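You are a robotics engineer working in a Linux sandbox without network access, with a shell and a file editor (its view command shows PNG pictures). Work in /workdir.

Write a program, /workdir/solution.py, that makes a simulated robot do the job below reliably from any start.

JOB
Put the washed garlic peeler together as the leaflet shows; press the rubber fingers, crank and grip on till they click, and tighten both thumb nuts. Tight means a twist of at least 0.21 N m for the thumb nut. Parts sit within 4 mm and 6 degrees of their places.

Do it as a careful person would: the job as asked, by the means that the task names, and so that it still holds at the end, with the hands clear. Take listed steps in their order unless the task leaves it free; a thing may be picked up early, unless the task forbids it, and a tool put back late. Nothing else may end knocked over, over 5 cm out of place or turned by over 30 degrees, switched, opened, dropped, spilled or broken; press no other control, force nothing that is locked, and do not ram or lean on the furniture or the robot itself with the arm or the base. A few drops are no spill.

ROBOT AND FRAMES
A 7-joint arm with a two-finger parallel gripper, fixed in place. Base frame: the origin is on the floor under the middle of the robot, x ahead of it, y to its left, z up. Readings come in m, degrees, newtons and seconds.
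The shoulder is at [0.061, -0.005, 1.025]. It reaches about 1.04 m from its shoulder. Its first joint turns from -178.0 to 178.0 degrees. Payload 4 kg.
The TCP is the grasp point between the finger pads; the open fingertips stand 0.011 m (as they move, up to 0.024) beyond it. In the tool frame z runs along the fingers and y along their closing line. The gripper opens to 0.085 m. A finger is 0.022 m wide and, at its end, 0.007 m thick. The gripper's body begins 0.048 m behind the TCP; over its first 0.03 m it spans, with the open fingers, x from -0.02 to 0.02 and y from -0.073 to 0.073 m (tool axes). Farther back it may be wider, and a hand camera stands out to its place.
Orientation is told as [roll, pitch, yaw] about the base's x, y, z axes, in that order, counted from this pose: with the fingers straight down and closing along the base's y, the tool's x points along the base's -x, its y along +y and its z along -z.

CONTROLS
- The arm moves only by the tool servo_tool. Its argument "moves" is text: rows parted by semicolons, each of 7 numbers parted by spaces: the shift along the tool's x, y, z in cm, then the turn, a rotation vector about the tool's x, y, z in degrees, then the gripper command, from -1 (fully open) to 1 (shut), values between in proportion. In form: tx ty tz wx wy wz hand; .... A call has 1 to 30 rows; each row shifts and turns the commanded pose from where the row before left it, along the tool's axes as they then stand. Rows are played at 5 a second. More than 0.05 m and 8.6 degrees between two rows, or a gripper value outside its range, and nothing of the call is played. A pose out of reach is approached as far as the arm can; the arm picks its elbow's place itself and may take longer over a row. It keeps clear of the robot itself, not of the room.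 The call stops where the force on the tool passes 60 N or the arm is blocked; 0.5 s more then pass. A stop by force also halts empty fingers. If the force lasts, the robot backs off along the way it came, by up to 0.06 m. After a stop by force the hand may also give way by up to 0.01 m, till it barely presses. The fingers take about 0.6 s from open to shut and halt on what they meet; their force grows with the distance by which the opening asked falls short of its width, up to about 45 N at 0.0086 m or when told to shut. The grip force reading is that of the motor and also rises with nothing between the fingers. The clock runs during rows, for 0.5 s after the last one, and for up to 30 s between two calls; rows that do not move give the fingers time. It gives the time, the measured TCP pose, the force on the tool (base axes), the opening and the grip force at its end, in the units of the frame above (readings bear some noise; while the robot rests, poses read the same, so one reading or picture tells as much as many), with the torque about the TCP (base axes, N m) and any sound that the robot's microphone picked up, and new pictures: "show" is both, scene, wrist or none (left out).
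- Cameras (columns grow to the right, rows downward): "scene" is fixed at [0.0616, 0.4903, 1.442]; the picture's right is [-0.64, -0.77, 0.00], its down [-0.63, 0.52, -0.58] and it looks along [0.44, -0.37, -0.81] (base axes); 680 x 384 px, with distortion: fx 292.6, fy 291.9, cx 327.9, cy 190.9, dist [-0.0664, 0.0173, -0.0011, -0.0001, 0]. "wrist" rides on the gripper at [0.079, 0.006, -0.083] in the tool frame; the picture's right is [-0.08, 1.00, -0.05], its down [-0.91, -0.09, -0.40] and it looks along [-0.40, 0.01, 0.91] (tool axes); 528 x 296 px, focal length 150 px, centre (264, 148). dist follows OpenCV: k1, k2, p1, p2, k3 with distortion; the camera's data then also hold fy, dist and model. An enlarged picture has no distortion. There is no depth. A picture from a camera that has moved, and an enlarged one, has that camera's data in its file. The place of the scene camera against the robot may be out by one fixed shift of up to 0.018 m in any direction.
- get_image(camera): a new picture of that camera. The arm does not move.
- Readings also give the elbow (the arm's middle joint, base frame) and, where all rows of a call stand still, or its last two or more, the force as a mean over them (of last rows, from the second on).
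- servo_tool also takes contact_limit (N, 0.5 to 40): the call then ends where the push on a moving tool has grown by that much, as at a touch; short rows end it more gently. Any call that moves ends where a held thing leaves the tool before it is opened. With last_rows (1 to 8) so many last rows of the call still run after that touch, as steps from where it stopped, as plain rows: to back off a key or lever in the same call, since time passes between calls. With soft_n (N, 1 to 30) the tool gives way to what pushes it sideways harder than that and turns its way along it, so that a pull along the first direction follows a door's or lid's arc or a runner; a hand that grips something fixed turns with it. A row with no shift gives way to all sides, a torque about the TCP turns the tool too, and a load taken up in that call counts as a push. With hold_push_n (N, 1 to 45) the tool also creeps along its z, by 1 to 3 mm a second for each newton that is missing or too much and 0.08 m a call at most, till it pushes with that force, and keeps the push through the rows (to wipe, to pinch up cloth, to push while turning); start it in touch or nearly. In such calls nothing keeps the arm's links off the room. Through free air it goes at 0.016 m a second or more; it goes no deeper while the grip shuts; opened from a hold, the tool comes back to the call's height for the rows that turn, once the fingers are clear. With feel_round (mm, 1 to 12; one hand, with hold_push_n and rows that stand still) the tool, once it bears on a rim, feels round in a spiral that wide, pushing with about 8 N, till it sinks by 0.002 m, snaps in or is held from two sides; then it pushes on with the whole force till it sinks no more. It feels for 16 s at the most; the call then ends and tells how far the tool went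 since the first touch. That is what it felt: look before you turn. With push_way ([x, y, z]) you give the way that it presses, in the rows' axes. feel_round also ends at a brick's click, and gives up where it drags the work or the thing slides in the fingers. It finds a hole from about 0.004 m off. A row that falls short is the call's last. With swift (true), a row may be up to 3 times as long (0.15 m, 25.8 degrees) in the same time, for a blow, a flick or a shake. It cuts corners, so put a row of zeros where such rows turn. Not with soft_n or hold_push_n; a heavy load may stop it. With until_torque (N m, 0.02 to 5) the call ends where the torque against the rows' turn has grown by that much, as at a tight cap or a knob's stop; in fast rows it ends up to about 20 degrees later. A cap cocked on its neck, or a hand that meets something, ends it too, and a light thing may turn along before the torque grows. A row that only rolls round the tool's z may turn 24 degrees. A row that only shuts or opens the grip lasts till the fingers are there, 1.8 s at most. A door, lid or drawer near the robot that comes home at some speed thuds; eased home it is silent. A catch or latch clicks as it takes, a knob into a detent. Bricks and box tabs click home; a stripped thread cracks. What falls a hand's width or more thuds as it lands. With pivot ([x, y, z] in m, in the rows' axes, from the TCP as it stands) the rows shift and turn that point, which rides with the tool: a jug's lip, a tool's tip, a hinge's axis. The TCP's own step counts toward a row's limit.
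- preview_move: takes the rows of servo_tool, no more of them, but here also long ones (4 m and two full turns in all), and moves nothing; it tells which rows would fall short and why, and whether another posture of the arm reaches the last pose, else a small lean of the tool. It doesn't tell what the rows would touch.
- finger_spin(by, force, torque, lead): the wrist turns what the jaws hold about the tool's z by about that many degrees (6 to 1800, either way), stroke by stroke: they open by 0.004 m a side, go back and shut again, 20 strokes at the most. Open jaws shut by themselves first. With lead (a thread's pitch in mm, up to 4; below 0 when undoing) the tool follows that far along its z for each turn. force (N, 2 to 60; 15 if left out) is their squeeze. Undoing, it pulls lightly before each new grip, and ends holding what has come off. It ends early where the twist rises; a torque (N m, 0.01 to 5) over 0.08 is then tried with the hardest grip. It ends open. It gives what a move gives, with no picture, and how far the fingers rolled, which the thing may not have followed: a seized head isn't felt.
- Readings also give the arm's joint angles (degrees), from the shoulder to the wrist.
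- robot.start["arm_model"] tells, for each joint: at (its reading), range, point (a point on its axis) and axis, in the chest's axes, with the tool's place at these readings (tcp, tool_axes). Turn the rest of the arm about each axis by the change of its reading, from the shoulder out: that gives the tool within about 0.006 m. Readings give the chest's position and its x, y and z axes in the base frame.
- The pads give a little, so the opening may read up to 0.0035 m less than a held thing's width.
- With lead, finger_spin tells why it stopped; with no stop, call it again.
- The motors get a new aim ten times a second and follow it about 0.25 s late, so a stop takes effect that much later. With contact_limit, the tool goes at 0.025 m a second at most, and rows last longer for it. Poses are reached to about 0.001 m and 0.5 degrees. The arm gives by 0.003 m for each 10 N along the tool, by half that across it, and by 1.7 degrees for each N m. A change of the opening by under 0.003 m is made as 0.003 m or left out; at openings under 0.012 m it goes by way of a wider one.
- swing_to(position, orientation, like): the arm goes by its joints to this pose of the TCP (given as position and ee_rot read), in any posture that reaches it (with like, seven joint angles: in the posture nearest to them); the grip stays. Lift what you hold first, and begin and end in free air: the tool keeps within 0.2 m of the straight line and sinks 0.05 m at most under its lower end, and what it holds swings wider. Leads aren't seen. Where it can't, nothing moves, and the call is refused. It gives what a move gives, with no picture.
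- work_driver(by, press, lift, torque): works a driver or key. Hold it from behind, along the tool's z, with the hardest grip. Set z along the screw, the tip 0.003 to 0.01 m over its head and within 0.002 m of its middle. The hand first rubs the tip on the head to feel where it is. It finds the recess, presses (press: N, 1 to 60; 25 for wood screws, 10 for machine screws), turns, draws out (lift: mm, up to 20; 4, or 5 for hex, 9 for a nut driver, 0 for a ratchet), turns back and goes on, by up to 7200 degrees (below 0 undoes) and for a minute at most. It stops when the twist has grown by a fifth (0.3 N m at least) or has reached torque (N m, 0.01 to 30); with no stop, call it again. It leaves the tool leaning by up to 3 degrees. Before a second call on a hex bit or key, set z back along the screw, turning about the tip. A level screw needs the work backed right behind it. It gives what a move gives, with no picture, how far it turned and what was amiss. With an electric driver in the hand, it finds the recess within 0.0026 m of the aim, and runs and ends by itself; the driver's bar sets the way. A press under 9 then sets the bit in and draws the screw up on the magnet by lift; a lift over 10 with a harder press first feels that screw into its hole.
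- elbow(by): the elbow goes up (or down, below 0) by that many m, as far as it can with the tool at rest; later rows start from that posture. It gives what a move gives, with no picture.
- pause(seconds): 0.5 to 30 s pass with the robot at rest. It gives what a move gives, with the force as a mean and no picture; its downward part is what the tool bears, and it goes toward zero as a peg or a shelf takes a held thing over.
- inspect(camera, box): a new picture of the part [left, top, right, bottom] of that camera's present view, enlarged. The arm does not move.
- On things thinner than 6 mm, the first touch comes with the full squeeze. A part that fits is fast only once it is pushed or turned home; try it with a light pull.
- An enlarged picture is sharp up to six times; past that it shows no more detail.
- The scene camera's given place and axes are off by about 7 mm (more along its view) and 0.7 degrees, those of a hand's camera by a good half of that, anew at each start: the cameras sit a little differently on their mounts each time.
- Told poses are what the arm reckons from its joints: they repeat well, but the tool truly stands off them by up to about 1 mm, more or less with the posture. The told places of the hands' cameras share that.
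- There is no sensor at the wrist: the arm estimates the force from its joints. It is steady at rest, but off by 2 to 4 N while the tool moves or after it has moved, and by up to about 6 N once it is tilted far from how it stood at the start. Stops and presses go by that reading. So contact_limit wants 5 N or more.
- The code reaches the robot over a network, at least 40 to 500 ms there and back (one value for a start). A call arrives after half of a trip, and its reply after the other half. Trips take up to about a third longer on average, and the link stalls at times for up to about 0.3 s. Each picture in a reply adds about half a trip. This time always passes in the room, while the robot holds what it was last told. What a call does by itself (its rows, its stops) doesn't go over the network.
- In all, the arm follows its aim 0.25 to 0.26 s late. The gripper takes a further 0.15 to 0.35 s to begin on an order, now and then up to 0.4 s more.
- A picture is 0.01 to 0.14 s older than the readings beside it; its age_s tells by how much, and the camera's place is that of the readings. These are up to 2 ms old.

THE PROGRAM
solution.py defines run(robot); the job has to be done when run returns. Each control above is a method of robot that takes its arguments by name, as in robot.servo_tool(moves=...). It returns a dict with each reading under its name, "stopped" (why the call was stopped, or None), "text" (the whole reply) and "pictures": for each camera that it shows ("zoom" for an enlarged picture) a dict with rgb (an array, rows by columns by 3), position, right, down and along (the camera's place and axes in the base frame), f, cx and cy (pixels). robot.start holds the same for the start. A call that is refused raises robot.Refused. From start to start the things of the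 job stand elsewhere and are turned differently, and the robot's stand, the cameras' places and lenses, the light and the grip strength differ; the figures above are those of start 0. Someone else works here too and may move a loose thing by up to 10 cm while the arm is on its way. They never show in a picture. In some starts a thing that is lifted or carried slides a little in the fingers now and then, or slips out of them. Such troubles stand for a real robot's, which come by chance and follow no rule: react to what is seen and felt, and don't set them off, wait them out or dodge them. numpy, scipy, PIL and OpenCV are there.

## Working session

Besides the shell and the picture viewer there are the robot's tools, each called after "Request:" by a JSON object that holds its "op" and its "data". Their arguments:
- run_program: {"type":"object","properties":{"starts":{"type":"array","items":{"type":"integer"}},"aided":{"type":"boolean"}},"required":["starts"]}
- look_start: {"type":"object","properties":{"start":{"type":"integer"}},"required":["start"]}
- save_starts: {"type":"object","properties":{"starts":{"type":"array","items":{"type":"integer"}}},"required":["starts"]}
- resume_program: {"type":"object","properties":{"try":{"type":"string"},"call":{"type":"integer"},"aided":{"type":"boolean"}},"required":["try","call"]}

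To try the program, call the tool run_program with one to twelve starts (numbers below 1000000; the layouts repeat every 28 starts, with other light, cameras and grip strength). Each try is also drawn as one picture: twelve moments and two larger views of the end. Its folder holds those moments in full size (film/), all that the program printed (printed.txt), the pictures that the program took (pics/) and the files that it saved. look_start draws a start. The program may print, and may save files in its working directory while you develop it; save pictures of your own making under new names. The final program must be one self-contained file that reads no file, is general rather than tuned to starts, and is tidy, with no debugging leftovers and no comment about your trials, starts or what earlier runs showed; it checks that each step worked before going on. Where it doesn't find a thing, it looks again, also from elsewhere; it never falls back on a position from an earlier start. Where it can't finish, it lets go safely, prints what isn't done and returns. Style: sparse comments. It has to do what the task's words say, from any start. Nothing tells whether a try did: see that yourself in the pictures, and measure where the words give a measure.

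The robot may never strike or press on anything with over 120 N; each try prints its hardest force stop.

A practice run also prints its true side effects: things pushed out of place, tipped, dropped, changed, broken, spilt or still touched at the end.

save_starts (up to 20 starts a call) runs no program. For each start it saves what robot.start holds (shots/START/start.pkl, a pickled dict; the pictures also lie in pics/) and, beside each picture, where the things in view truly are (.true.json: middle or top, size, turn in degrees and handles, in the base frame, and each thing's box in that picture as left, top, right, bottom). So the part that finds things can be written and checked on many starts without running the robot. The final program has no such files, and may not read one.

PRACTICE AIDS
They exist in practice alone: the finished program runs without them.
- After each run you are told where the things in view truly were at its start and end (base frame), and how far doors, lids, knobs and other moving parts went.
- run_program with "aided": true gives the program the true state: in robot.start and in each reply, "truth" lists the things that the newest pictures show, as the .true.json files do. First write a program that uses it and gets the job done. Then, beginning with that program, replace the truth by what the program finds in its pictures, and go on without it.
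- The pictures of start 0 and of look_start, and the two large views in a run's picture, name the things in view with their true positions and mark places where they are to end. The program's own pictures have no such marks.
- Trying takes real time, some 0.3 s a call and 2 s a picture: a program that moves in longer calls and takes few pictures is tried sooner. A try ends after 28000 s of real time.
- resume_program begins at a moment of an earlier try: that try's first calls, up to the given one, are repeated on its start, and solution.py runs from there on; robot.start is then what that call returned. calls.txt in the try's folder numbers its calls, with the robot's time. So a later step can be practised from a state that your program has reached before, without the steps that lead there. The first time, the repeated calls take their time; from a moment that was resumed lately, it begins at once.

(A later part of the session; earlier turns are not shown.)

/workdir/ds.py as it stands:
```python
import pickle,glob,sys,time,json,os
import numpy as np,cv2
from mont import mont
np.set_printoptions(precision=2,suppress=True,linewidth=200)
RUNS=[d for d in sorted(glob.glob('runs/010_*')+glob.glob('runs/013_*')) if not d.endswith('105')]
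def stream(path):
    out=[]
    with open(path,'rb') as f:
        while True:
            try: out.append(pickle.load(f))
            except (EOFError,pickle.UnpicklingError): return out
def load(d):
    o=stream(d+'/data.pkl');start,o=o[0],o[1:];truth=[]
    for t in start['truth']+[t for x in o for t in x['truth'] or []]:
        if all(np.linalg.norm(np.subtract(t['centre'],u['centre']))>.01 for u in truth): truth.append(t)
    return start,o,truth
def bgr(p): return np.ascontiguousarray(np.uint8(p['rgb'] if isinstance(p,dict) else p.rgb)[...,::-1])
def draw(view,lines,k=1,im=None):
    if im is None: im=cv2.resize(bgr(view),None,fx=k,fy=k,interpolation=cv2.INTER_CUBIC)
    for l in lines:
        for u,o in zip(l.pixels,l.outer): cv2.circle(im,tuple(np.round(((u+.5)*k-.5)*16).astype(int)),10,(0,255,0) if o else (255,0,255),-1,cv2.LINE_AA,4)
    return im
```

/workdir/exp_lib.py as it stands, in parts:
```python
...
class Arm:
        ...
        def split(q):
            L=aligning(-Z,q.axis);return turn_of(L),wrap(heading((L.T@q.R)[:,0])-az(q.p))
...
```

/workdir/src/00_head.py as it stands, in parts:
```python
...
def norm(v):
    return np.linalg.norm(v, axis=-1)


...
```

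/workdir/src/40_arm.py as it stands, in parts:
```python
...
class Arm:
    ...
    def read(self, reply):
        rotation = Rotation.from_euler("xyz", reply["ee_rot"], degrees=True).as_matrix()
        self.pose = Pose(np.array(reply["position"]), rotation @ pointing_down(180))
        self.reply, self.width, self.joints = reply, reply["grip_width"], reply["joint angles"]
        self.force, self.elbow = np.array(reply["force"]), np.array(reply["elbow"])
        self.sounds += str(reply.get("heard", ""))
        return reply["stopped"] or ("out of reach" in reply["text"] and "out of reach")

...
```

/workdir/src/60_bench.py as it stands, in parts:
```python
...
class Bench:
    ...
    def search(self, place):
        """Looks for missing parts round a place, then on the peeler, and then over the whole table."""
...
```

```bash
cd /workdir && cat devtail.py lib.py sp.py rc.py; cat src/40_arm.py
```

```text
# ---- development only
import sys as _sys, pickle as _pickle, time as _time, traceback as _tb
np.set_printoptions(precision=1, suppress=True, linewidth=220)
_S = dict(t=0, n=0, pic=0, log=None, hook=None)
def _log(*a): print('%4d %6.1f p%03d' % (_S['n'], _S['t'], _S['pic']), *a, file=_S['log'], flush=True)
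def _d(a, b): return '%s %s' % ((a.p - b.p) / MM, turn_of(a.R @ b.R.T))
def _th(t): return '%s%s tilt%.0f s%.2f' % (t.kind.name, (t.middle / MM).round().astype(int), t.pose.tilt, t.score)
class _Rec:
    def __init__(s, robot):
        s.r, s.start, s.Refused, s.f = robot, robot.start, robot.Refused, open('rec.pkl', 'wb'); _pickle.dump(robot.start, s.f)
    def __getattr__(s, name):
        def call(**k):
            try: r = getattr(s.r, name)(**k)
            except s.Refused as e:
                _pickle.dump((name, k, str(e)), s.f); _log('REFUSED', name, str(e)[:200]); raise
            q = dict(r); q['pictures'] = {c: dict(p, rgb=cv2.imencode('.png', p['rgb'])[1]) for c, p in (r.get('pictures') or {}).items()}
            _pickle.dump((name, k, q), s.f); s.f.flush(); _note(name, k, r)
            return r
        return call
def _note(name, k, r):
    _S['t'] = r.get('time', _S['t']); _S['n'] += 1; _S['pic'] += bool(r.get('pictures'))
    if r.get('stopped') or r.get('heard') or 'out of reach' in r['text'] or name in ('finger_spin', 'swing_to', 'elbow') or 'feel_round' in k:
        _log('   >', name, {a: b for a, b in k.items() if a not in ('moves', 'push_way')}, 'z%.1f' % (r['position'][2] / MM), 'F', r['force'], 'w%.1f' % (r['grip_width'] / MM),
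             ' | '.join(l.replace('the force on the tool changed by as much as was asked','touch').split('; the commanded')[0][:170] for l in r['text'].split('\n') if not l.startswith(('time', 'position', 'ee_rot', 'force', 'mean force', 'wrist_t', 'grip_w', 'grasp_f', 'joint angles', 'elbow', 'chest', 'truth', 'joints allow'))))
def _truth(L, r):
    j = L['self']; b = j.bench; seat = L['seat']; out = '%s cpu %.0f' % (seat.name, _time.process_time())
    if 'truth' in b.robot.start:
        T = b.robot.r.get_image(camera='wrist').get('truth') or []; t = j.placed[seat]; want = upright(j.place_of(seat), t.pose.yaw) @ t.kind.middle
        u = min(T, key=lambda u: norm(u['centre'] - want) + (seat.name not in u['name']), default=None)
        if u: out += ' TRUE %s %s tilt %s' % (u['name'], (u['centre'] - want) / MM, u.get('tilt'))
    return out + ' ======'
_W = {
    'calibrate': lambda L, r: 'E %s %s base %s %.1f scale %.4f q %.2f' % (r[0].p / MM, turn_of(r[0].R), r[1].p / MM, r[1].yaw, r[2] / MM, r[3]),
    'Bench.take_stock': lambda L, r: ', '.join(_th(t) for t in L['self'].loose + L['self'].boards) + ' MISSING %s' % [k.name for k in L['self'].missing()],
    'Finder.candidates': lambda L, r: len(L['kinds']) < 6 and ', '.join(_th(t) for t in r[:5]),
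    'Bench.examine': lambda L, r: _th(L['thing']),
    'Bench.search': lambda L, r: 'missing %s' % [k.name for k in L['self'].missing()],
    'Planner.grasp': lambda L, r: r and 'cost %.1f att %s w%.0f r%.2f' % (L['best'], L['self'].arm.attitude(r.tool).round(), r.width / MM, norm((r.tool.p - L['self'].arm.shoulder)[:2])),
    'Hand.fetch': lambda L, r: '%s tool err %s width %.1f/%.1f j %s' % (L['name'], _d(L['arm'].pose.moved(-Z * .02), L['grasp'].tool), L['arm'].width / MM, L['grasp'].width / MM, np.round(L['arm'].joints).astype(int)),
    'Hand.check_hold': lambda L, r: '%s%s change %s score %.2f w %.1f' % (L['thing'].kind.name, '*' * L['may_have_slid'], _d(L['bench'].held.pose, _S['held']), L['best'], L['arm'].width / MM),
    'Hand.set_down': lambda L, r: r and '%s att %s j %s' % (_th(r), L['arm'].attitude(L['tool']).round(), np.round(L['arm'].joints).astype(int)),
    'Hand.lay_aside': lambda L, r: 'at %s' % (L['spot'] / MM),
    'Job.sight': lambda L, r: '%s moved %s score %.2f' % (L['seat'].parent, (L['self'].place_of(L['seat']) - L['entry'])[:2] / MM, L['score']),
    'Job.install': lambda L, r: None,
    'Hand.lower': lambda L, r: L['self'].bench.held and 'err %s F %s' % (_d(L['self'].arm.pose, L['tool']), L['self'].arm.force),
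    'Job.mount': _truth,
    'Job.spin': lambda L, r: '%s rolled %.0f %s' % (r, L['rolled'], 'truth' in L['self'].bench.robot.start and [(u['name'][-3:], round(u['centre'][2] * 1000), u['yaw'], u['tilt']) for u in L['self'].bench.robot.r.get_image(camera='wrist')['truth'] if u['name'][-3:] in ('nut', 'lid')]),
    'Job.glance': lambda L, r: '%s %s score %.2f' % (r, _d(L['found'].pose, L['thing'].pose), L['score']),
    'Hand.press': lambda L, r: 'way %s now %s F %s' % (L['way'] / MM, _d(L['arm'].pose, L['start']), L['arm'].force),
    'Hand.press_on': lambda L, r: 'end %s' % ((L['arm'].pose.p - Z * .02 - L['tool'].p) / MM),
    'Job.measure': lambda L, r: '%s off %s z %.1f tilt %.1f score %.2f' % (L['seat'].name, (r - L['self'].place_of(L['seat'])) / MM, (r[2] - L['bench'].table) / L['bench'].scale, L['found'].pose.tilt, L['score']),
}
def _watch():
    M = _sys.monitoring; M.use_tool_id(3, 'dev'); names = {}
    for n in _W:
        c = eval(n).__code__; names[c] = n; M.set_local_events(3, c, M.events.PY_RETURN | M.events.PY_START)
    def start(c, o):
        if names[c] == 'Job.install' and _S.get('live'): _save(_sys._getframe(1).f_locals['self'])
        if names[c] == 'Hand.check_hold': _S['held'] = _sys._getframe(1).f_locals['self'].bench.held.pose
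    def ret(c, o, r):
        L = _sys._getframe(1).f_locals
        try:
            s = _W[names[c]](L, r)
            if s: _log(names[c].split('.')[-1], s)
        except Exception as e: _log(names[c], 'log error', repr(e))
        if _S['hook']: _S['hook'](names[c], L, r)
    M.register_callback(3, M.events.PY_RETURN, ret); M.register_callback(3, M.events.PY_START, start)
    def init(s, m): Exception.__init__(s, m); _log('TROUBLE', m); _S['hook'] and _S['hook']('Trouble', _sys._getframe(1).f_locals, m)
    Trouble.__init__ = init
def _save(job):
    b = job.bench; pack = lambda ts: [(t.kind.name, t.pose.p, t.pose.R, t.kind.points[:, 0].max() * 2) for t in ts]
    if not b.held:
        with open('states.pkl', 'ab') as f:
            _pickle.dump(dict(n=_S['n'], p=job.arm.pose.p, loose=pack(b.loose), built=pack(b.built), boards=pack(b.boards), table=b.table, scale=b.scale,
                              error=(b.eyes.error.p, b.eyes.error.R), mount=(b.eyes.mount.p, b.eyes.mount.R), cast=b.finder.cast, known=b.known_table, left=len(job.to_do)), f)
def _stream(path):
    with open(path, 'rb') as f:
        while True:
            try: yield _pickle.load(f)
            except Exception: return
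def _resume(robot):
    """Restores the program's state saved at the start of an install() in an earlier run."""
    import glob
    d, st = min(((f[:-11], s) for f in glob.glob('/workdir/runs/*/states.pkl') for s in _stream(f)), key=lambda x: norm(x[1]['p'] - robot.start['position']))
    _log('RESUME', d, st['n'], norm(st['p'] - robot.start['position'])); _S['n'] = st['n']
    first = next(_stream(d + '/rec.pkl')); now = robot.start
    robot.start = dict(first, **{k: v for k, v in now.items() if k not in ('pictures', 'arm_model')})
    def bearings(b):
        b.table, b.scale, b.known_table = st['table'], st['scale'], st['known']; b.kinds = make_kinds(b.scale)
        b.eyes.error, b.eyes.mount = Pose(*st['error']), Pose(*st['mount']); b.finder = Finder.__new__(Finder); b.finder.cast = st['cast']; b.arm.opening = b.arm.width
        for k in 'loose', 'built', 'boards': setattr(b, k, [Thing(b.kinds.get(n) or leaflet_kind(w), Pose(p, R)) for n, p, R, w in st[k]])
        j = _sys._getframe(1).f_locals['self']; j.placed = dict(zip(STEPS, b.built[1:])); del j.to_do[:-st['left']]
    Bench.get_bearings = bearings
_run = run
def run(robot):
    _S['log'] = open('log.txt', 'w'); _S['live'] = True; _watch(); robot = _Rec(robot)
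    try:
        if robot.start['time'] > 1 and 'experiment' in globals(): return experiment(robot)
        if robot.start['time'] > 1: _resume(robot)
        _run(robot)
    except Exception: _log(_tb.format_exc()); print(_tb.format_exc()[-600:])
    _log('END')
from ds import *
exec(compile(''.join(open(f).read() for f in sorted(glob.glob('/workdir/src/[0-9]*.py'))),'sol','exec'))
def record(d): return [c for c in stream(d+'/rec.pkl') if isinstance(c,dict) or not isinstance(c[2],str)]
class Fake:
    Refused=KeyError
    def __init__(s,rec): s.rec,s.start,s.n=rec,rec[0],0
    def inspect(s,**k):
        p=s.rec[s.n][2]['pictures']['zoom']; return {'pictures':{'zoom':dict(p,rgb=cv2.imdecode(p['rgb'],1))}}
def job_at(d,n,rec=None):
    """A Job in the last saved state before call n, whose next picture is that of call n."""
    rec=rec or record(d); st=[s for s in stream(d+'/states.pkl') if s['n']<=n][-1]; job=Job(Fake(rec)); b=job.bench
    b.table,b.scale,b.known_table=st['table'],st['scale'],st['known']; b.kinds=make_kinds(b.scale)
    b.eyes.error,b.eyes.mount=Pose(*st['error']),Pose(*st['mount']); b.finder=Finder.__new__(Finder); b.finder.cast=st['cast']
    for k in 'loose','built','boards': setattr(b,k,[Thing(b.kinds.get(m) or leaflet_kind(w),Pose(p,R)) for m,p,R,w in st[k]])
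    job.placed=dict(zip(STEPS,b.built[1:])); del job.to_do[:-st['left']]; goto(job,n); return job
def goto(job,n):
    r=job.bench.robot; r.n=n; job.arm.read([c[2] for c in r.rec[1:n+1] if c[0] not in('inspect','get_image')][-1]); job.arm.aim=job.arm.pose; job.arm.opening=job.arm.width
# sp.py RUN cols scale call...   montage of the pictures taken at (or last before) these calls (numbers as in log.txt)
from ds import *
d=glob.glob('runs/'+sys.argv[1])[0];rec=[c for c in stream(d+'/rec.pkl') if isinstance(c,dict) or not isinstance(c[2],str)]
P={n:list(r[2]['pictures'].values())[0]['rgb'] for n,r in enumerate(rec) if n and isinstance(r[2],dict) and r[2]['pictures']}
out=[]
for a in sys.argv[4:]:
    if '-' in a: x,y=map(int,a.split('-'));out+=[n for n in P if x<=n<=y]
    else: out.append(max(n for n in P if n<=int(a)))
ims=[]
for n in out:
    im=np.ascontiguousarray(cv2.imdecode(P[n],1)[...,::-1]);cv2.putText(im,str(n),(4,30),0,1,(0,255,255),2);ims.append(im)
mont(ims,int(sys.argv[2]),float(sys.argv[3]),label=False)
# rc.py RUN a-b [t]  readings of calls
from ds import *
d=glob.glob('runs/'+sys.argv[1])[0];rec=[c for c in stream(d+'/rec.pkl') if isinstance(c,dict) or not isinstance(c[2],str)]
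for span in sys.argv[2].split(','):
  a,b=map(int,span.split('-')) if '-' in span else (int(span),)*2
  for n in range(a,b+1):
    name,k,r=rec[n]
    if isinstance(r,str): print(n,name,'REFUSED',r);continue
    if name in('inspect','get_image'): print(n,name);continue
    rows=np.array([[float(v) for v in x.split()] for x in k['moves'].split(';')]) if 'moves' in k else np.zeros((1,7))
    print(n,name[:5],'%.1f'%r['time'],len(rows),'d',(rows[:,:3].sum(0)*10).round(1),'p',(np.array(r['position'])*1000).round(1),'F',r['force'],'T',r['wrist_torque'],'w%.1f'%(r['grip_width']*1000),'g%.0f'%r['grasp_force'],r.get('heard') or '',(r['stopped'] or '')[:400 if len(sys.argv)>3 else 50])
# ---------------------------------------------------------------- the arm

WIDEST = 85 * MM
SHORTEST, MOST_BENT, MOST_SWIVEL = 0.29, 101, 50
MAST, FARTHEST_LEFT = (-0.106, 0.17), 106  # the robot's mast as seen from the shoulder, and the bearing that it leaves free


def fingertip(width):
    """How far the fingertips stand beyond the TCP at this opening."""
    half = width / MM / 2
    return (np.sqrt(57.15 ** 2 - (half - 4.9) ** 2) - 31.85 + 0.018 * half) * MM


def pointing_down(yaw):
    return turn(Z * yaw) @ np.diag([1.0, -1.0, -1.0])


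def blend(a, b, share):
    return Pose(a.p + (b.p - a.p) * share, a.R @ turn(turn_of(a.R.T @ b.R) * share))


def line(a, b, step=0.048):
    count = int(max(norm(b.p - a.p) / step, norm(turn_of(a.R.T @ b.R)) / 8.5)) + 1
    return [blend(a, b, (k + 1) / count) for k in range(count)]


class Arm:
    def __init__(self, robot):
        self.robot, self.sounds = robot, ""
        model, start = robot.start["arm_model"], robot.start
        chest = Pose(np.array(start["chest position"]), np.array(start["chest axes"]).T)
        joints, tcp = chest @ model["point"], chest @ model["tcp"]
        self.shoulder = np.r_[joints[0, :2], joints[1, 2]]
        self.upper, self.fore, self.hand = norm(np.diff([joints[1], joints[3], joints[5], tcp], axis=0))
        self.longest = self.upper + self.fore - 5 * MM
        self.read(start)
        self.aim, self.opening = self.pose, WIDEST
        self.first_pose = Pose(tcp, Rotation.from_matrix(chest.R @ np.array(model["tool_axes"]).T).as_matrix())

    def read(self, reply):
        rotation = Rotation.from_euler("xyz", reply["ee_rot"], degrees=True).as_matrix()
        self.pose = Pose(np.array(reply["position"]), rotation @ pointing_down(180))
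        self.reply, self.width, self.joints = reply, reply["grip_width"], reply["joint angles"]
        self.force, self.elbow = np.array(reply["force"]), np.array(reply["elbow"])
        self.sounds += str(reply.get("heard", ""))
        return reply["stopped"] or ("out of reach" in reply["text"] and "out of reach")

    def command(self, control, **arguments):
        """Runs a control that moves the tool by itself; tells why it stopped, if it did."""
        stop = self.read(getattr(self.robot, control)(**arguments))
        self.aim = self.pose
        return stop

    def rows(self, poses):
        grip = np.clip(1 - 2 * self.opening / WIDEST, -1, 1)
        steps = [a.inv @ b for a, b in zip([self.aim, *poses], poses)]
        return "; ".join(" ".join(f"{v:.4f}" for v in [*s.p * 100, *turn_of(s.R), grip]) for s in steps)

    def follow(self, poses, **options):
        for first in range(0, len(poses), 30):
            part = poses[first:first + 30]
            stop = self.command("servo_tool", moves=self.rows(part), **options)
            if stop:
                return stop
            if norm(self.pose.p - part[-1].p) < 1.5 * MM:
                self.aim = blend(part[-1], self.pose, 0.3)
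        return None

    def go(self, goal, step=0.048, **options):
        return self.follow(line(self.aim, goal, step), **options)

    def feel_to(self, goal, force=8, careful=0.0):
        """Goes till it touches: slowly over the first, careful stretch and over the last few millimetres."""
        length = norm(goal.p - self.aim.p) + 1e-9
        first = blend(self.aim, goal, min(1, careful / length))
        last = blend(self.aim, goal, min(1, max(careful, length - 5 * MM) / length))
        poses = line(self.aim, first, 2 * MM) + line(first, last, 5 * MM) + line(last, goal, 2 * MM)
        return self.follow(poses, contact_limit=force)

    def grip(self, opening):
        self.opening = opening
        self.follow([self.aim])

    def bearing(self, point):
        return heading(point - self.shoulder)

    def wrist(self, pose):
        return pose.p - pose.axis * self.hand - self.shoulder

    def posture(self, pose):
        """With the elbow as high as the mast lets it be: the span to the wrist, its bend and roll, the elbow's swivel."""
        wrist = self.wrist(pose)
        span, along = norm(wrist), unit(wrist)
        corner = np.arccos(np.clip((span ** 2 + self.fore ** 2 - self.upper ** 2) / (2 * span * self.fore), -1, 1))
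        for swivel in range(0, 75, 3):
            side = turn(along * swivel) @ unit(cross(Z, wrist))
            forearm = turn(side * np.degrees(corner)) @ along
            if min(heading(wrist), heading(wrist - forearm * self.fore)) < FARTHEST_LEFT:
                break
        roll = heading([pose.axis @ cross(side, forearm), pose.axis @ side])
        return span, between(forearm, pose.axis), abs(roll), swivel

    def strain(self, pose):
        """Below 1 where the arm holds the pose clear of its joints' limits and of its own body."""
        span, bend, roll, swivel = self.posture(pose)
        awkward, wrist = min(0.7, max((35 - bend) / 35, (roll - 70) / 70)), self.wrist(pose)[:2]
        return max(awkward, swivel / MOST_SWIVEL, (span - self.longest + 0.055) / 0.055, (SHORTEST + 0.045 - span) / 0.045,
                   (bend - MOST_BENT + 15) / 15, (0.26 - norm(wrist)) / 0.08, (0.18 - norm(wrist - MAST)) / 0.07)

    def eased(self, pose):
        """The pose, leant as far as the arm needs to reach it."""
        out = level(self.bearing(pose.p))
        for _ in range(70):
            span, bend, _, swivel = self.posture(pose)
            if swivel > MOST_SWIVEL or norm(self.wrist(pose)[:2] - MAST) < 0.11:
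                axis = out
            elif span < SHORTEST:
                axis = cross(Z, out)
            elif span > self.longest or bend > MOST_BENT:
                axis = cross(out, Z)
            else:
                break
            pose = Pose(pose.p, turn(axis) @ pose.R)
        return pose

    def attitude(self, pose):
        """The tool's lean and its spin, both counted from the arm's own bearing."""
        axes = turn(-Z * self.bearing(pose.p)) @ pose.R
        lean = aligning(-Z, axes[:, 2])
        return np.r_[turn_of(lean), heading((lean.T @ axes)[:, 0])]

    def crossing(self, goal, height):
        """Poses from above the tool to above the goal, with the last joint kept off its stops."""
        first, last = self.attitude(self.aim), self.attitude(goal)
        first[3] = self.joints[6] + wrap(first[3] - self.joints[6])
        a, b = (np.r_[q.p[:2], max(q.p[2], height)] - self.shoulder for q in (self.aim, goal))
        swing = norm(last - first + [0, 0, 0, wrap(heading(b) - heading(a))])
        poses = []
        for t in np.linspace(0, 1, int(max(norm(b - a) / 0.042, swing / 7.5)) + 2):
            p, attitude = a + (b - a) * t, first + (last - first) * t
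            p[:2] *= max(1, min(0.32, norm(a[:2]) * (1 - t) + norm(b[:2]) * t) / norm(p[:2]))
            axes = turn(Z * heading(p)) @ turn(attitude[:3]) @ pointing_down(attitude[3])
            poses.append(Pose(p + self.shoulder, axes))
        return poses

    def glide(self, *stations):
        """Goes through free air from station to station, leaning the tool where the arm needs that."""
        poses = [self.eased(q) for a, b in pairwise([self.aim, *stations]) for q in line(a, b)]
        moves = [(a, b) for a, b in pairwise([self.aim, *poses]) if norm(a.p - b.p) > 1e-5 or not np.allclose(a.R, b.R)]
        return self.follow([q for a, b in moves for q in line(a, b, 0.049)] + poses[-1:])

    def retrace(self, stations):
        reached = np.argmin([norm(q.p - self.pose.p) + norm(turn_of(q.R.T @ self.pose.R)) / 200 for q in stations])
        self.glide(*stations[max(reached - 1, 0)::-1])

    def lift_elbow(self):
        """Wide turns of the tool swing the elbow out, where it comes near the work and the joints' limits."""
        along = unit(self.wrist(self.pose))
        if between(cross(along, self.elbow - self.shoulder), cross(along, Z)) > 20:
            self.command("elbow", by=0.4)

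    def untangle(self, bearing, height):
        """Swings into the plain elbow-up posture if the arm has left it."""
        for radius in 0.5, 0.45, 0.54:
            _, pitch, twist, _, roll, bend, _ = self.joints
            if pitch > -15 and abs(twist) < 110 and abs(roll) < 130 and bend > 0:
                return
            home = Pose(np.r_[(self.shoulder + level(bearing) * radius)[:2], height], pointing_down(bearing))
            self.glide(*self.crossing(home, height), home)
            try:
                self.command("swing_to", position=home.p.tolist(), orientation=[0, 0, float(wrap(bearing + 180))],
                             like=[float(bearing), 25, 0, 65, 0, 90, 0])
            except self.robot.Refused:
                continue
```

```bash
cd /workdir && for s in 154 160 162; do echo == $s; grep -n "Trying again" runs/025_start$s/log.txt | head -5; done; grep -n -B32 -m1 "isn't seen in its place" runs/025_start154/log.txt | cut -c1-230
```

```text
== 154
== 160
== 162
63- 165  232.7 p051    > elbow {'by': 0.4} z818.5 F [-1.2, 1.3, -2.1] w13.7 out of reach, approached as far as the arm can: row 1
64- 167  233.7 p052 check_hold finger* change [0.1 0.2 0. ] [ 0. -0.  0.] score 0.92 w 13.7
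65- 171  238.3 p052 set_down finger[509 196 753] tilt0 s0.00 att [ 52. -10.   0.  79.] j [-15  55 -11  95 -49  61 144]
66- 171  238.3 p052 grasp cost 2.4 att [ 0.  0.  0. 21.] w15 r0.49
67- 174  243.5 p053 examine finger[510 195 753] tilt0 s0.98
68- 178  247.9 p054 check_hold finger change [-0.1 -0.1  0.1] [ 0.  -0.8  0. ] score 0.89 w 13.0
69- 179  248.9 p054 fetch finger tool err [-0.   0.  -0.3] [-0.4  0.  -0.1] width 13.0/15.3 j [ 41  44  28  97 -27  46  44]
70- 181  251.0 p055 sight rotor moved [-1.8 -0. ] score 0.86
71- 184  254.2 p056 check_hold finger* change [-0.1 -0.1  0. ] [ 0.  -0.2 -0. ] score 0.92 w 13.0
72- 186  257.6 p056 lower err [0.4 0.1 1.5] [ 0.2 -0.2  0. ] F [-2.5 -0.3  1.7]
73- 194  265.3 p056    > servo_tool {} z809.3 F [-0.6, -3.5, 26.7] w14.4 heard: snap
74- 195  267.1 p056 press way [ -4.6  -0.5 -21. ] now [ 1.7 -1.  -2.2] [ 0.2 -0.  -0.2] F [-0.5 -0.6  3. ]
75- 197  270.0 p056 mount finger cpu 23 TRUE rubber finger [ 2.1 -2.   1. ] tilt 0 ======
76- 199  272.3 p057 grasp cost 4.1 att [ 29.   9.   0. -72.] w15 r0.64
77- 201  276.9 p057    > elbow {'by': 0.4} z798.5 F [0.3, 1.2, 1.5] w29.2 out of reach, approached as far as the arm can: row 1
78- 203  277.9 p058 examine finger[460 499 746] tilt90 s0.94
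79- 207  282.4 p059 check_hold finger change [ 0.3 -0.  -0. ] [ 0.  -0.2  0. ] score 0.80 w 13.7
80- 208  283.5 p059 fetch finger tool err [-0.7 -0.3  0. ] [-0.1 -0.2 -0. ] width 13.7/15.3 j [ 42  73  17  35 -41  91 -52]
81- 210  290.5 p059    > elbow {'by': 0.4} z958.8 F [-0.7, 1.0, -1.0] w13.7 out of reach, approached as far as the arm can: row 1
82- 212  292.0 p060 check_hold finger* change [ 0. -0.  0.] [0.  0.1 0. ] score 0.88 w 13.7
83- 216  296.9 p060 set_down finger[344 376 753] tilt0 s0.00 att [-58. -15.   0. -75.] j [  91   57    4  100   59   67 -155]
84- 216  296.9 p060 grasp cost 2.9 att [ 0.  0.  0. 67.] w15 r0.47
85- 218  305.4 p060    > elbow {'by': 0.4} z818.3 F [-0.1, 1.4, 0.4] w29.2 out of reach, approached as far as the arm can: row 1
86- 220  306.3 p061 examine finger[343 377 753] tilt0 s0.98
87- 224  310.6 p062 check_hold finger change [-0.5  0.   0.1] [ 0.  -0.7  0. ] score 0.74 w 13.7
88- 225  312.4 p062 fetch finger tool err [-1.1 -0.7 -1.2] [-0.2  0.1 -0. ] width 13.7/15.3 j [ 45  41 -13 100  13  40  56]
89- 228  316.8 p063 sight rotor moved [1.7 0.9] score 0.89
90- 231  320.1 p064 check_hold finger* change [-2.9  0.1  5. ] [0. 5. 0.] score 0.76 w 13.7
91- 233  324.0 p064 lower err [0.9 0.3 2.6] [ 0.2 -0.3 -0. ] F [-0.9  1.   6.6]
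92- 243  334.5 p064 press way [ -1.6  -5.6 -24. ] now [-5.9  4.4 -8.7] [ 0.2 -0.1  0. ] F [0.2 1.3 6.4]
93- 250  343.7 p064 press way [ 0.2  0.1 -3. ] now [-0.2  0.  -1.8] [0. 0. 0.] F [0.3 0.1 0.2]
94- 251  344.6 p064 press_on end [ 0.6 -0.4 -4.3]
95: 255  349.4 p066 TROUBLE the finger isn't seen in its place
```

```bash
cd /workdir && export OMP_NUM_THREADS=1; python rc.py 025_start154 229-251 | cut -c1-200; python sp.py 025_start154 3 0.6 224 228 231 253 255
```

```text
229 servo 318.8 3 d [39.4  1.9 -2.6] p [495.5 353.2 938.5] F [0.2, -0.3, -0.9] T [0.12, 0.08, 0.09] w13.7 g38  
230 servo 320.1 4 d [ -1.3  -0.  102.2] p [495.7 353.1 835.8] F [-2.2, 0.5, -1.1] T [-0.01, -0.29, 0.1] w13.7 g38  
231 inspect
232 servo 321.4 1 d [ 6.2 -0.1  7.3] p [491.3 357.4 829.1] F [-0.8, 1.0, -0.2] T [-0.08, -0.19, -0.01] w13.7 g38  
233 servo 324.0 8 d [ 1.  -0.  13.1] p [492.1 357.7 818.4] F [-0.9, 1.0, 6.6] T [-0.08, -0.13, 0.08] w13.7 g38  
234 servo 324.9 2 d [3.5 0.5 0.3] p [490.4 360.4 817.5] F [-1.8, 1.6, 5.6] T [-0.31, -0.31, 0.11] w13.7 g39  
235 servo 325.9 2 d [1.1 0.  2.9] p [490.2 360.7 817.4] F [-1.2, 1.5, 8.5] T [-0.33, -0.36, 0.11] w13.7 g38  
236 servo 326.8 2 d [0.7 0.  2.9] p [490.1 361.4 817.4] F [-1.7, 0.1, 15.5] T [-0.26, -0.27, 0.1] w13.7 g38  
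237 servo 327.8 2 d [ 0.2 -0.6  3. ] p [490.2 361.8 817.2] F [-2.1, 1.0, 18.0] T [-0.27, -0.27, 0.09] w13.7 g38  
238 servo 328.7 2 d [ 0.3 -0.8  3. ] p [490.2 362.2 816.7] F [-2.6, 1.3, 22.0] T [-0.32, -0.2, 0.08] w13.7 g38  
239 servo 329.7 2 d [ 0.2 -1.1  3. ] p [489.9 362.7 816.5] F [-2.7, 1.6, 26.1] T [-0.36, -0.22, 0.08] w13.7 g38  
240 servo 330.8 3 d [-0.1 -1.1  3. ] p [489.6 362.7 816.2] F [-3.4, 3.1, 28.6] T [-0.34, -0.23, 0.08] w13.7 g38  
241 servo 331.8 2 d [ 0.2 -0.9  3. ] p [487.3 364.5 813.1] F [-5.7, 4.5, 26.3] T [-0.09, -0.27, 0.15] w13.3 g38  
242 servo 332.9 3 d [-1.2 -0.8  3.2] p [485.1 364.8 808. ] F [-7.3, 8.6, 26.1] T [-0.17, -0.09, 0.16] w13.3 g37  
243 servo 334.5 5 d [  6.9   5.2 -16.7] p [484.5 364.8 808.8] F [0.2, 1.3, 6.4] T [-0.07, -0.04, 0.18] w13.3 g38  
244 servo 336.1 1 d [0. 0. 0.] p [484.3 364.8 809. ] F [-0.8, 0.7, 1.4] T [-0.01, -0.15, 0.17] w23.0 g0  
245 servo 337.2 2 d [ -6.   -0.1 -36.9] p [484.  364.7 844.1] F [-0.6, 1.7, 0.8] T [-0.21, -0.04, 0.03] w23.0 g0  
246 servo 338.8 5 d [-19.4   1.  -32.5] p [494.4 356.  877.6] F [-0.4, 1.8, -0.4] T [-0.28, 0.02, 0.12] w0.0 g29  
247 servo 339.7 2 d [-0.2 -0.2 28. ] p [494.4 355.1 849.5] F [-2.4, 0.9, -0.6] T [-0.09, -0.28, 0.06] w0.0 g29  
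248 servo 341.9 8 d [ 0.  -0.  20.8] p [494.  355.  828.8] F [0.9, 0.4, -0.4] T [-0.06, 0.23, 0.08] w0.0 g29  
249 servo 342.9 2 d [-0.   0.2  3. ] p [494.2 355.  825.9] F [0.7, 0.5, 0.3] T [-0.07, 0.22, 0.13] w0.0 g29  
250 servo 343.7 1 d [-0.1 -0.1 -1.1] p [493.8 355.  827. ] F [0.3, 0.1, 0.2] T [-0.01, 0.15, 0.08] w0.0 g29  
251 servo 344.6 2 d [ -0.    0.1 -20. ] p [495.  354.8 848. ] F [-1.3, 1.6, 0.2] T [-0.21, -0.25, 0.07] w0.0 g28  
```

View /workdir/v/m.png

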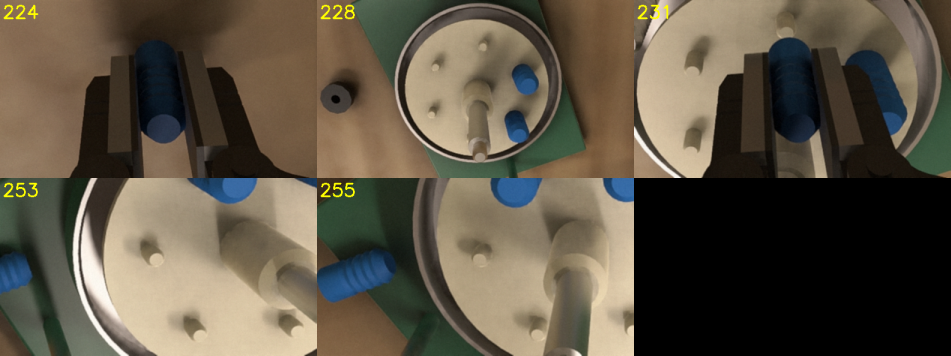

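```bash
cd /workdir && for s in 160 162 155 156; do echo == $s; grep -B11 -m1 "isn't seen in its place" runs/025_start$s/log.txt | cut -c1-200; done
```

```text
== 160
 110  155.9 p041 grasp cost 2.7 att [ 0.  0.  0. 16.] w15 r0.41
 112  162.7 p041    > elbow {'by': 0.4} z818.8 F [1.0, -0.4, 0.1] w29.6 out of reach, approached as far as the arm can: row 1
 114  163.7 p042 examine finger[353 288 754] tilt0 s0.98
 118  168.6 p043 check_hold finger change [-0.5 -0.2  0. ] [ 0.  -0.7  0. ] score 0.65 w 12.9
 119  169.8 p043 fetch finger tool err [-0.1  0.6  0.4] [-0.   0.1  0.2] width 12.9/15.4 j [ 34  36 -14 112  15  34   2]
 122  173.3 p044 sight rotor moved [ 5.6 -6.9] score 0.89
 125  176.8 p045 check_hold finger* change [-3.1 -0.   5.6] [0.  5.4 0. ] score 0.85 w 12.9
 127  180.2 p045 lower err [ 0.  -0.2  2.3] [-0.1 -0.1 -0. ] F [ 0.5 -1.4  1.9]
 139  193.1 p045 press way [ -6.5  -5.8 -30. ] now [  5.1   1.8 -11.3] [-0.1 -0.   0. ] F [-1.4 -2.9  5. ]
 146  202.3 p045 press way [ 0.3  0.  -3. ] now [ 0.4  0.1 -1.8] [ 0.  -0.1 -0. ] F [ 1.7  0.9 -0.1]
 147  203.4 p045 press_on end [-0.1 -0.1 -4.6]
 151  206.4 p047 TROUBLE the finger isn't seen in its place
== 162
 115  181.0 p042 examine finger[438 167 754] tilt0 s0.98
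 119  186.1 p043 check_hold finger change [-0.2  0.2  0. ] [ 0.  -0.6  0. ] score 0.78 w 12.5
 120  187.7 p043 fetch finger tool err [ 0.2 -0.2 -0.2] [0.1 0.2 0.1] width 12.5/15.2 j [ 42  37  27 112 -28  37  48]
 123  191.4 p044 sight rotor moved [-14.9   3.5] score 0.83
 126  195.7 p045 check_hold finger* change [-2.4 -0.   3.8] [-0.   2.7  0. ] score 0.82 w 12.5
 128  199.8 p045    > servo_tool {'contact_limit': 8} z820.1 F [-0.8, 0.0, 1.8] w12.5 stopped in row 8: touch
 129  201.6 p045 lower err [0.3 0.2 4. ] [ 0.1 -0.3  0.1] F [-0.6  1.1  8.7]
 130  201.6 p046 check_hold finger* change [ 0.1  0.  -0. ] [ 0.   0.2 -0. ] score 0.88 w 12.5
 139  213.3 p046 press way [ -3.2  -4.1 -21. ] now [ 0.2  2.8 -2.9] [-0.  -0.  -0.1] F [-1.  -1.   5.9]
 146  223.6 p046 press way [-0.3  0.1 -3. ] now [0.  1.7 0.1] [0. 0. 0.] F [0.4 1.5 1.3]
 147  224.7 p046 press_on end [-0.3  0.8 -4.3]
 151  229.3 p048 TROUBLE the finger isn't seen in its place
== 155
 179  269.9 p056 set_down finger[571 273 753] tilt0 s0.00 att [ 27.   9.   0. -72.] j [ 23  61  22  58 -42  85 -42]
 179  269.9 p056 grasp cost 4.6 att [ 0.  0.  0. 17.] w16 r0.58
 181  274.7 p057 examine finger[573 271 754] tilt0 s0.97
 185  279.5 p058 check_hold finger change [-0.4 -0.   0.1] [-0. -1. -0.] score 0.83 w 13.6
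 186  280.7 p058 fetch finger tool err [ 0.   0.2 -0.4] [-0.   0.   0.3] width 13.6/15.9 j [ 36  52  15  76 -14  55  28]
 188  284.1 p059 sight rotor moved [ 0.7 -0.6] score 0.91
 191  287.4 p060 check_hold finger* change [-2.7 -0.1  5.3] [0.  5.5 0. ] score 0.77 w 13.6
 193  291.0 p060 lower err [1.7 0.6 3.1] [ 0.1  0.2 -0.1] F [-1.4 -0.9  4.7]
 203  302.9 p060 press way [ -2.   -6.9 -24. ] now [ 1.7  0.4 -6.2] [0. 0. 0.] F [ 1.2 -4.6  2.6]
 216  318.5 p060 press way [ -3.5  -5.2 -24. ] now [ -5.4  -7.6 -28.9] [-0.3  0.1 -0. ] F [ 0.6 -1.2  1.4]
 217  319.6 p060 press_on end [ -4.1  -7.5 -28.9]
 221  324.7 p062 TROUBLE the finger isn't seen in its place
== 156
 154  271.8 p049    > elbow {'by': 0.4} z825.5 F [-0.7, -1.0, -1.1] w29.4 out of reach, approached as far as the arm can: row 1
 156  273.1 p050 examine finger[580 117 760] tilt0 s0.98
 160  279.0 p051 check_hold finger change [-0.2  0.1  0.1] [ 0.  -0.9  0. ] score 0.92 w 13.1
 161  281.0 p051 fetch finger tool err [-0.4 -0.3 -0.4] [0.1 0.  0.1] width 13.1/15.3 j [ 19  46  11  87 -10  48 -34]
 163  285.7 p052 sight rotor moved [-1.7  0.6] score 0.89
 166  289.9 p053 check_hold finger* change [-2.3 -0.   3.9] [-0.   3.2  0. ] score 0.87 w 13.1
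 168  294.3 p053 lower err [0.9 0.2 4.1] [-0.1 -0.1 -0.2] F [-0.7 -1.4  8.5]
 169  294.3 p054 check_hold finger* change [ 0. -0.  0.] [ 0.  -0.1  0. ] score 0.93 w 13.1
 179  308.9 p054 press way [ -3.3  -6.3 -24. ] now [ 2.   4.4 -9.3] [-0.2  0.2  0.1] F [-0.1 -0.9  7. ]
 186  320.2 p054 press way [ 0.1 -0.1 -3. ] now [ 0.   0.2 -1.7] [0. 0. 0.] F [ 0.5 -0.9  0.7]
 187  321.4 p054 press_on end [-0.2  0.4 -4.8]
 191  326.0 p056 TROUBLE the finger isn't seen in its place
```

```bash
cd /workdir && export OMP_NUM_THREADS=1; python - <<'E'
import re,glob,numpy as np
for f in sorted(glob.glob('runs/0*/log.txt')):
    L=open(f).read().split('\n')
    for i,l in enumerate(L):
        m=re.search(r'check_hold (\S+) change \[(.*?)\] \[(.*?)\]',l)
        if m:
            d=np.array(m[2].split(),float);r=np.array(m[3].split(),float)
            if np.linalg.norm(d)>2.2 or abs(r[1])>4: print(f[5:-8],l[:130])
E
cat t_slide.py
```

```text
015_start0  265  410.6 p081 check_hold finger change [ 2.4 -0.1  0.1] [ 0.  -0.1 -0. ] score 0.55 w 13.6
015_start0  335  526.7 p098 check_hold finger change [-3.6 -0.3 -0.4] [-0.   0.7 -0. ] score 0.02 w 14.7
015_start4  330  503.3 p099 check_hold finger change [ 2.3 -0.5  0. ] [ 0.1 -0.5  0. ] score 0.28 w 13.5
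016_start141  250  387.2 p080 check_hold finger change [ 2.3 -0.2 -0. ] [ 0.1  0.1 -0. ] score 0.66 w 14.3
016_start145  166  436.6 p049 check_hold rotor change [6.1 0.1 0.1] [-0.  3.  1.] score 0.70 w 10.9
016_start146  296  505.4 p097 check_hold finger change [ 2.3 -0.6  0.1] [ 0.1  0.5 -0. ] score 0.65 w 14.4
016_start153  142  192.1 p053 check_hold finger change [2.3 0.2 0.2] [ 0.  -0.2 -0. ] score 0.54 w 13.5
024_start145  151  215.8 p049 check_hold finger* change [-4.5 -0.8  5.9] [ 0.  -6.3 -0. ] score 0.45 w 12.7
024_start145  197  277.7 p058 check_hold finger* change [-3.  -0.7  2.3] [  0.1 -11.2  -0. ] score 0.46 w 12.7
024_start145  282  390.7 p074 check_hold finger* change [-4.2  0.6  5.3] [-0.  -6.7  0. ] score 0.60 w 12.7
024_start145  503  665.4 p120 check_hold nut* change [-3.1 -0.1  3.4] [ 0.  -1.5 -0. ] score 0.87 w 25.2
024_start145  539  778.2 p129 check_hold nut* change [-3.5 -0.1  4.2] [ 0.1 -4.3 -0. ] score 0.88 w 26.0
025_start150  132  194.7 p044 check_hold finger* change [-3.  -0.4  3.7] [ 0.1 -6.9 -0. ] score 0.71 w 13.3
025_start150  173  249.8 p052 check_hold finger* change [-1.4 -0.5  2.4] [ 0.  -0.6  0. ] score 0.81 w 13.3
025_start150  190  276.1 p055 check_hold finger* change [-3.7 -0.4  4.5] [ 0.  -8.8 -0. ] score 0.79 w 13.3
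025_start150  234  341.3 p064 check_hold finger* change [-2.6 -0.5  2.5] [ 0.1 -8.2 -0. ] score 0.75 w 13.3
025_start150  396  601.5 p094 check_hold finger* change [-2.5  0.6  2.5] [-0.1 -7.6  0. ] score 0.71 w 13.3
025_start154  125  180.8 p044 check_hold finger* change [-1.8  0.4  1.2] [-0.1 -6.3 -0. ] score 0.56 w 13.7
025_start154  231  320.1 p064 check_hold finger* change [-2.9  0.1  5. ] [0. 5. 0.] score 0.76 w 13.7
025_start154  285  394.4 p075 check_hold finger* change [0.3 0.6 7. ] [-0.1 13.6 -0. ] score 0.83 w 13.7
025_start155  158  237.6 p053 check_hold finger* change [-3.6 -0.6  5.5] [ -0.  -13.6   0. ] score 0.59 w 28.4
025_start155  175  264.5 p056 check_hold finger* change [-2.5  0.5  2.2] [-0.  -9.5  0. ] score 0.61 w 13.9
025_start155  191  287.4 p060 check_hold finger* change [-2.7 -0.1  5.3] [0.  5.5 0. ] score 0.77 w 13.6
025_start155  301  454.7 p086 check_hold finger* change [-3.4 -0.5  4. ] [-0.1 -8.   0. ] score 0.60 w 13.9
025_start155  416  623.5 p109 check_hold finger* change [-4.1 -0.5  5.9] [ 0.1 -5.6  0. ] score 0.75 w 13.9
025_start155  470  707.6 p120 check_hold finger* change [-2.8  0.6  2.4] [ -0.1 -10.3   0. ] score 0.69 w 13.9
025_start156  166  289.9 p053 check_hold finger* change [-2.3 -0.   3.9] [-0.   3.2  0. ] score 0.87 w 13.1
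025_start156  226  386.3 p065 check_hold finger* change [-2.1 -0.7  0.7] [  0.1 -12.   -0. ] score 0.66 w 13.1
025_start156  243  413.3 p069 check_hold finger* change [-2.3 -0.1  3.8] [-0.   3.2  0. ] score 0.86 w 12.8
025_start156  287  490.5 p078 check_hold finger* change [-1.9 -0.6  0.9] [ 0.1 -8.9  0. ] score 0.68 w 13.1
025_start156  402  689.6 p101 check_hold finger* change [-3.1  0.   5.2] [-0.   4.9 -0. ] score 0.76 w 12.8
025_start156  433  748.1 p107 check_hold finger* change [3.4 0.5 3.5] [-0.1 11.7 -0. ] score 0.79 w 13.1
025_start157  102  139.9 p041 check_hold finger* change [-3.2 -0.2  5.3] [-0. -1. -0.] score 0.54 w 13.4
025_start157  159  219.9 p052 check_hold finger* change [-6.4  0.7  8.4] [-0.1 -8.   0. ] score 0.66 w 13.4
025_start158  105  168.8 p041 check_hold finger* change [-2.6  0.5  2.5] [-0.1 -7.4  0. ] score 0.59 w 14.0
025_start158  147  232.8 p049 check_hold finger* change [-3.6  0.1  4.8] [ 0.1 -5.4 -0. ] score 0.58 w 14.0
025_start158  287  463.7 p076 check_hold finger* change [-2.9 -0.6  2.5] [  0.1 -10.1  -0. ] score 0.79 w 14.0
025_start158  371  616.2 p092 check_hold finger* change [-2.5 -0.8  2.1] [ 0.2 -8.8 -0. ] score 0.84 w 14.0
025_start159  329  602.7 p084 check_hold finger* change [-1.9  0.7  0.4] [ -0.2 -11.7   0. ] score 0.88 w 13.2
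025_start160  125  176.8 p045 check_hold finger* change [-3.1 -0.   5.6] [0.  5.4 0. ] score 0.85 w 12.9
025_start160  174  239.6 p055 check_hold finger* change [-1.4  0.7  2.5] [-0.1 -0.2  0. ] score 0.63 w 13.3
025_start160  207  285.9 p062 check_hold finger* change [-2.3 -0.   4.1] [ 0.   3.6 -0. ] score 0.80 w 13.3
025_start160  285  389.0 p080 check_hold finger* change [-2.9 -0.2  5.4] [-0.  5. -0.] score 0.86 w 12.9
025_start160  328  441.3 p088 check_hold finger* change [-2.6  0.3  6.1] [-0.  -5.3  0. ] score 0.57 w 13.3
025_start160  362  490.4 p095 check_hold finger* change [-2.6 -0.1  4.5] [ 0.   3.7 -0. ] score 0.85 w 13.3
025_start160  430  588.4 p109 check_hold finger* change [-3.  -0.   5.5] [0.  5.1 0. ] score 0.81 w 12.9
025_start160  491  670.3 p120 check_hold finger* change [-2.5 -0.5  2.2] [ 0.1 -9.  -0. ] score 0.60 w 13.3
025_start160  509  697.3 p124 check_hold finger* change [-3.  -0.1  5.6] [-0.1  5.3 -0. ] score 0.81 w 12.9
025_start160  680  941.8 p161 check_hold finger* change [-1.6  0.1  2.8] [ 0.   2.2 -0. ] score 0.84 w 12.9
025_start160  725 1012.4 p170 check_hold finger* change [-2.4  0.   4.3] [-0.   3.8  0. ] score 0.80 w 12.9
025_start160  775 1088.1 p180 check_hold finger* change [-3.1  0.7  2.5] [ -0.1 -12.1   0. ] score 0.56 w 13.3
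025_start161  124  203.3 p045 check_hold finger* change [-2.2  0.2  3.5] [0.  2.5 0. ] score 0.78 w 13.7
025_start161  153  248.8 p049 check_hold finger* change [-3.8 -0.7  3.4] [  0.1 -10.3  -0. ] score 0.65 w 13.7
025_start161  194  320.8 p057 check_hold finger* change [-1.9 -0.6  0.2] [  0.1 -12.8  -0. ] score 0.76 w 13.7
025_start161  210  346.2 p061 check_hold finger* change [-2.2  0.2  3.6] [ 0.   2.5 -0. ] score 0.65 w 13.7
025_start161  214  352.3 p062 check_hold finger* change [-5.1 -0.   3.2] [-0.  -2.3  0. ] score 0.50 w 13.7
025_start161  366  618.5 p088 check_hold finger* change [-2.  -0.7  0.4] [  0.1 -12.2  -0. ] score 0.56 w 13.7
025_start162  126  195.7 p045 check_hold finger* change [-2.4 -0.   3.8] [-0.   2.7  0. ] score 0.82 w 12.5
025_start162  255  405.7 p070 check_hold finger* change [-3.4  0.   5.4] [-0.   4.6 -0. ] score 0.70 w 12.9
025_start162  398  628.2 p100 check_hold finger* change [-2.2 -0.   3.5] [-0.   2.5  0. ] score 0.76 w 11.9
025_start162  402  634.2 p101 check_hold finger* change [-10.9   0.2   0.9] [ -0.  -21.5   0. ] score 0.43 w 11.9
025_start162  448  701.7 p112 check_hold finger* change [-3.6  0.9  2.9] [ -0.1 -12.6   0. ] score 0.57 w 12.9
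025_start162  491  765.5 p121 check_hold finger* change [-3.2  0.1  5.2] [0.  4.4 0. ] score 0.82 w 12.9
025_start162  505  784.1 p124 check_hold finger* change [-2.6  0.1  4.2] [0.  2.7 0. ] score 0.86 w 12.9
025_start162  572  884.0 p140 check_hold finger* change [-3.5  0.9  2.8] [ -0.1 -12.2   0. ] score 0.55 w 12.9
025_start162  586  907.6 p143 check_hold finger* change [-3.4 -0.   5.7] [-0.   4.7 -0. ] score 0.78 w 12.9
025_start162  636  979.8 p154 check_hold finger* change [-1.5  0.1  4.4] [-0.  2.  0.] score 0.79 w 11.9
025_start162  682 1045.8 p166 check_hold finger* change [-2.4  0.   3.9] [-0.   3.1  0. ] score 0.82 w 12.9
025_start162  696 1067.0 p169 check_hold finger* change [-2.1  0.   3.4] [0.  2.9 0. ] score 0.78 w 12.5
025_start162  739 1132.3 p180 check_hold finger* change [-3.3  0.   5.5] [0. 5. 0.] score 0.83 w 12.9
025_start162  753 1150.7 p183 check_hold finger* change [-2.7  0.   4.3] [-0.   2.9  0. ] score 0.82 w 12.9
025_start162  767 1169.0 p186 check_hold finger* change [-3.   0.1  5. ] [-0.   4.7 -0. ] score 0.69 w 12.9
025_start163  343  504.0 p088 check_hold finger* change [-4.6 -0.4  6.4] [ 0.  -7.9 -0. ] score 0.55 w 12.9
025_start163  433  638.2 p107 check_hold drum* change [-0.3 -1.2 -1.9] [ 1.2 -0.2 -0. ] score 0.79 w 3.7
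025_start163  563  790.3 p133 check_hold nut* change [-2.4  0.2  2.4] [-0.1 -2.1 -0. ] score 0.76 w 25.3
025_start164  102  139.7 p041 check_hold finger* change [-5.6  0.4  9.7] [ 0.   0.8 -0. ] score 0.74 w 13.3
025_start164  122  163.7 p045 check_hold finger* change [-2.9  0.6  2.7] [-0.1 -9.   0. ] score 0.60 w 13.3
025_start164  205  276.9 p061 check_hold finger* change [-3.7 -0.7  4.9] [-0.  -5.4  0. ] score 0.53 w 13.3
025_start164  294  400.9 p079 check_hold finger* change [-1.8  0.   3. ] [-0.   0.8  0. ] score 0.75 w 13.3
from lib import *
ims=[]
for d,name,ns in ('runs/016_start145','rotor',(68,72,77,90)),('runs/016_start153','lid',[]):
    if not ns: ns=[int(l.split()[0]) for l in open(d+'/log.txt') if 'examine '+name in l][-1:]+[int(l.split()[0]) for l in open(d+'/log.txt') if 'check_hold '+name in l]
    job=job_at(d,ns[0]); b=job.bench; t=[t for t in b.loose if t.kind.name==name][0]; b.examine(t); b.loose.remove(t)
    for i,n in enumerate(ns[1:]):
        goto(job,n)
        if not i: b.held=t.carried(job.arm.pose.inv)
        old=b.held.pose; v=b.eyes.zoom([0]*4); s0=b.finder.rate([v],b.held.carried(v.tool),b.others()); t0=time.time(); job.hand.check_hold(i>0)
        print(name,n,(b.held.pose.p-old.p)/MM,turn_of(b.held.pose.R@old.R.T),'%.2f -> %.2f  %.2f s'%(s0,b.finder.rate([v],b.held.carried(v.tool),b.others()),time.time()-t0))
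        ims.append(draw(v,[outline(v,[b.held.carried(v.tool)])]))
mont(ims,3,.85)
```

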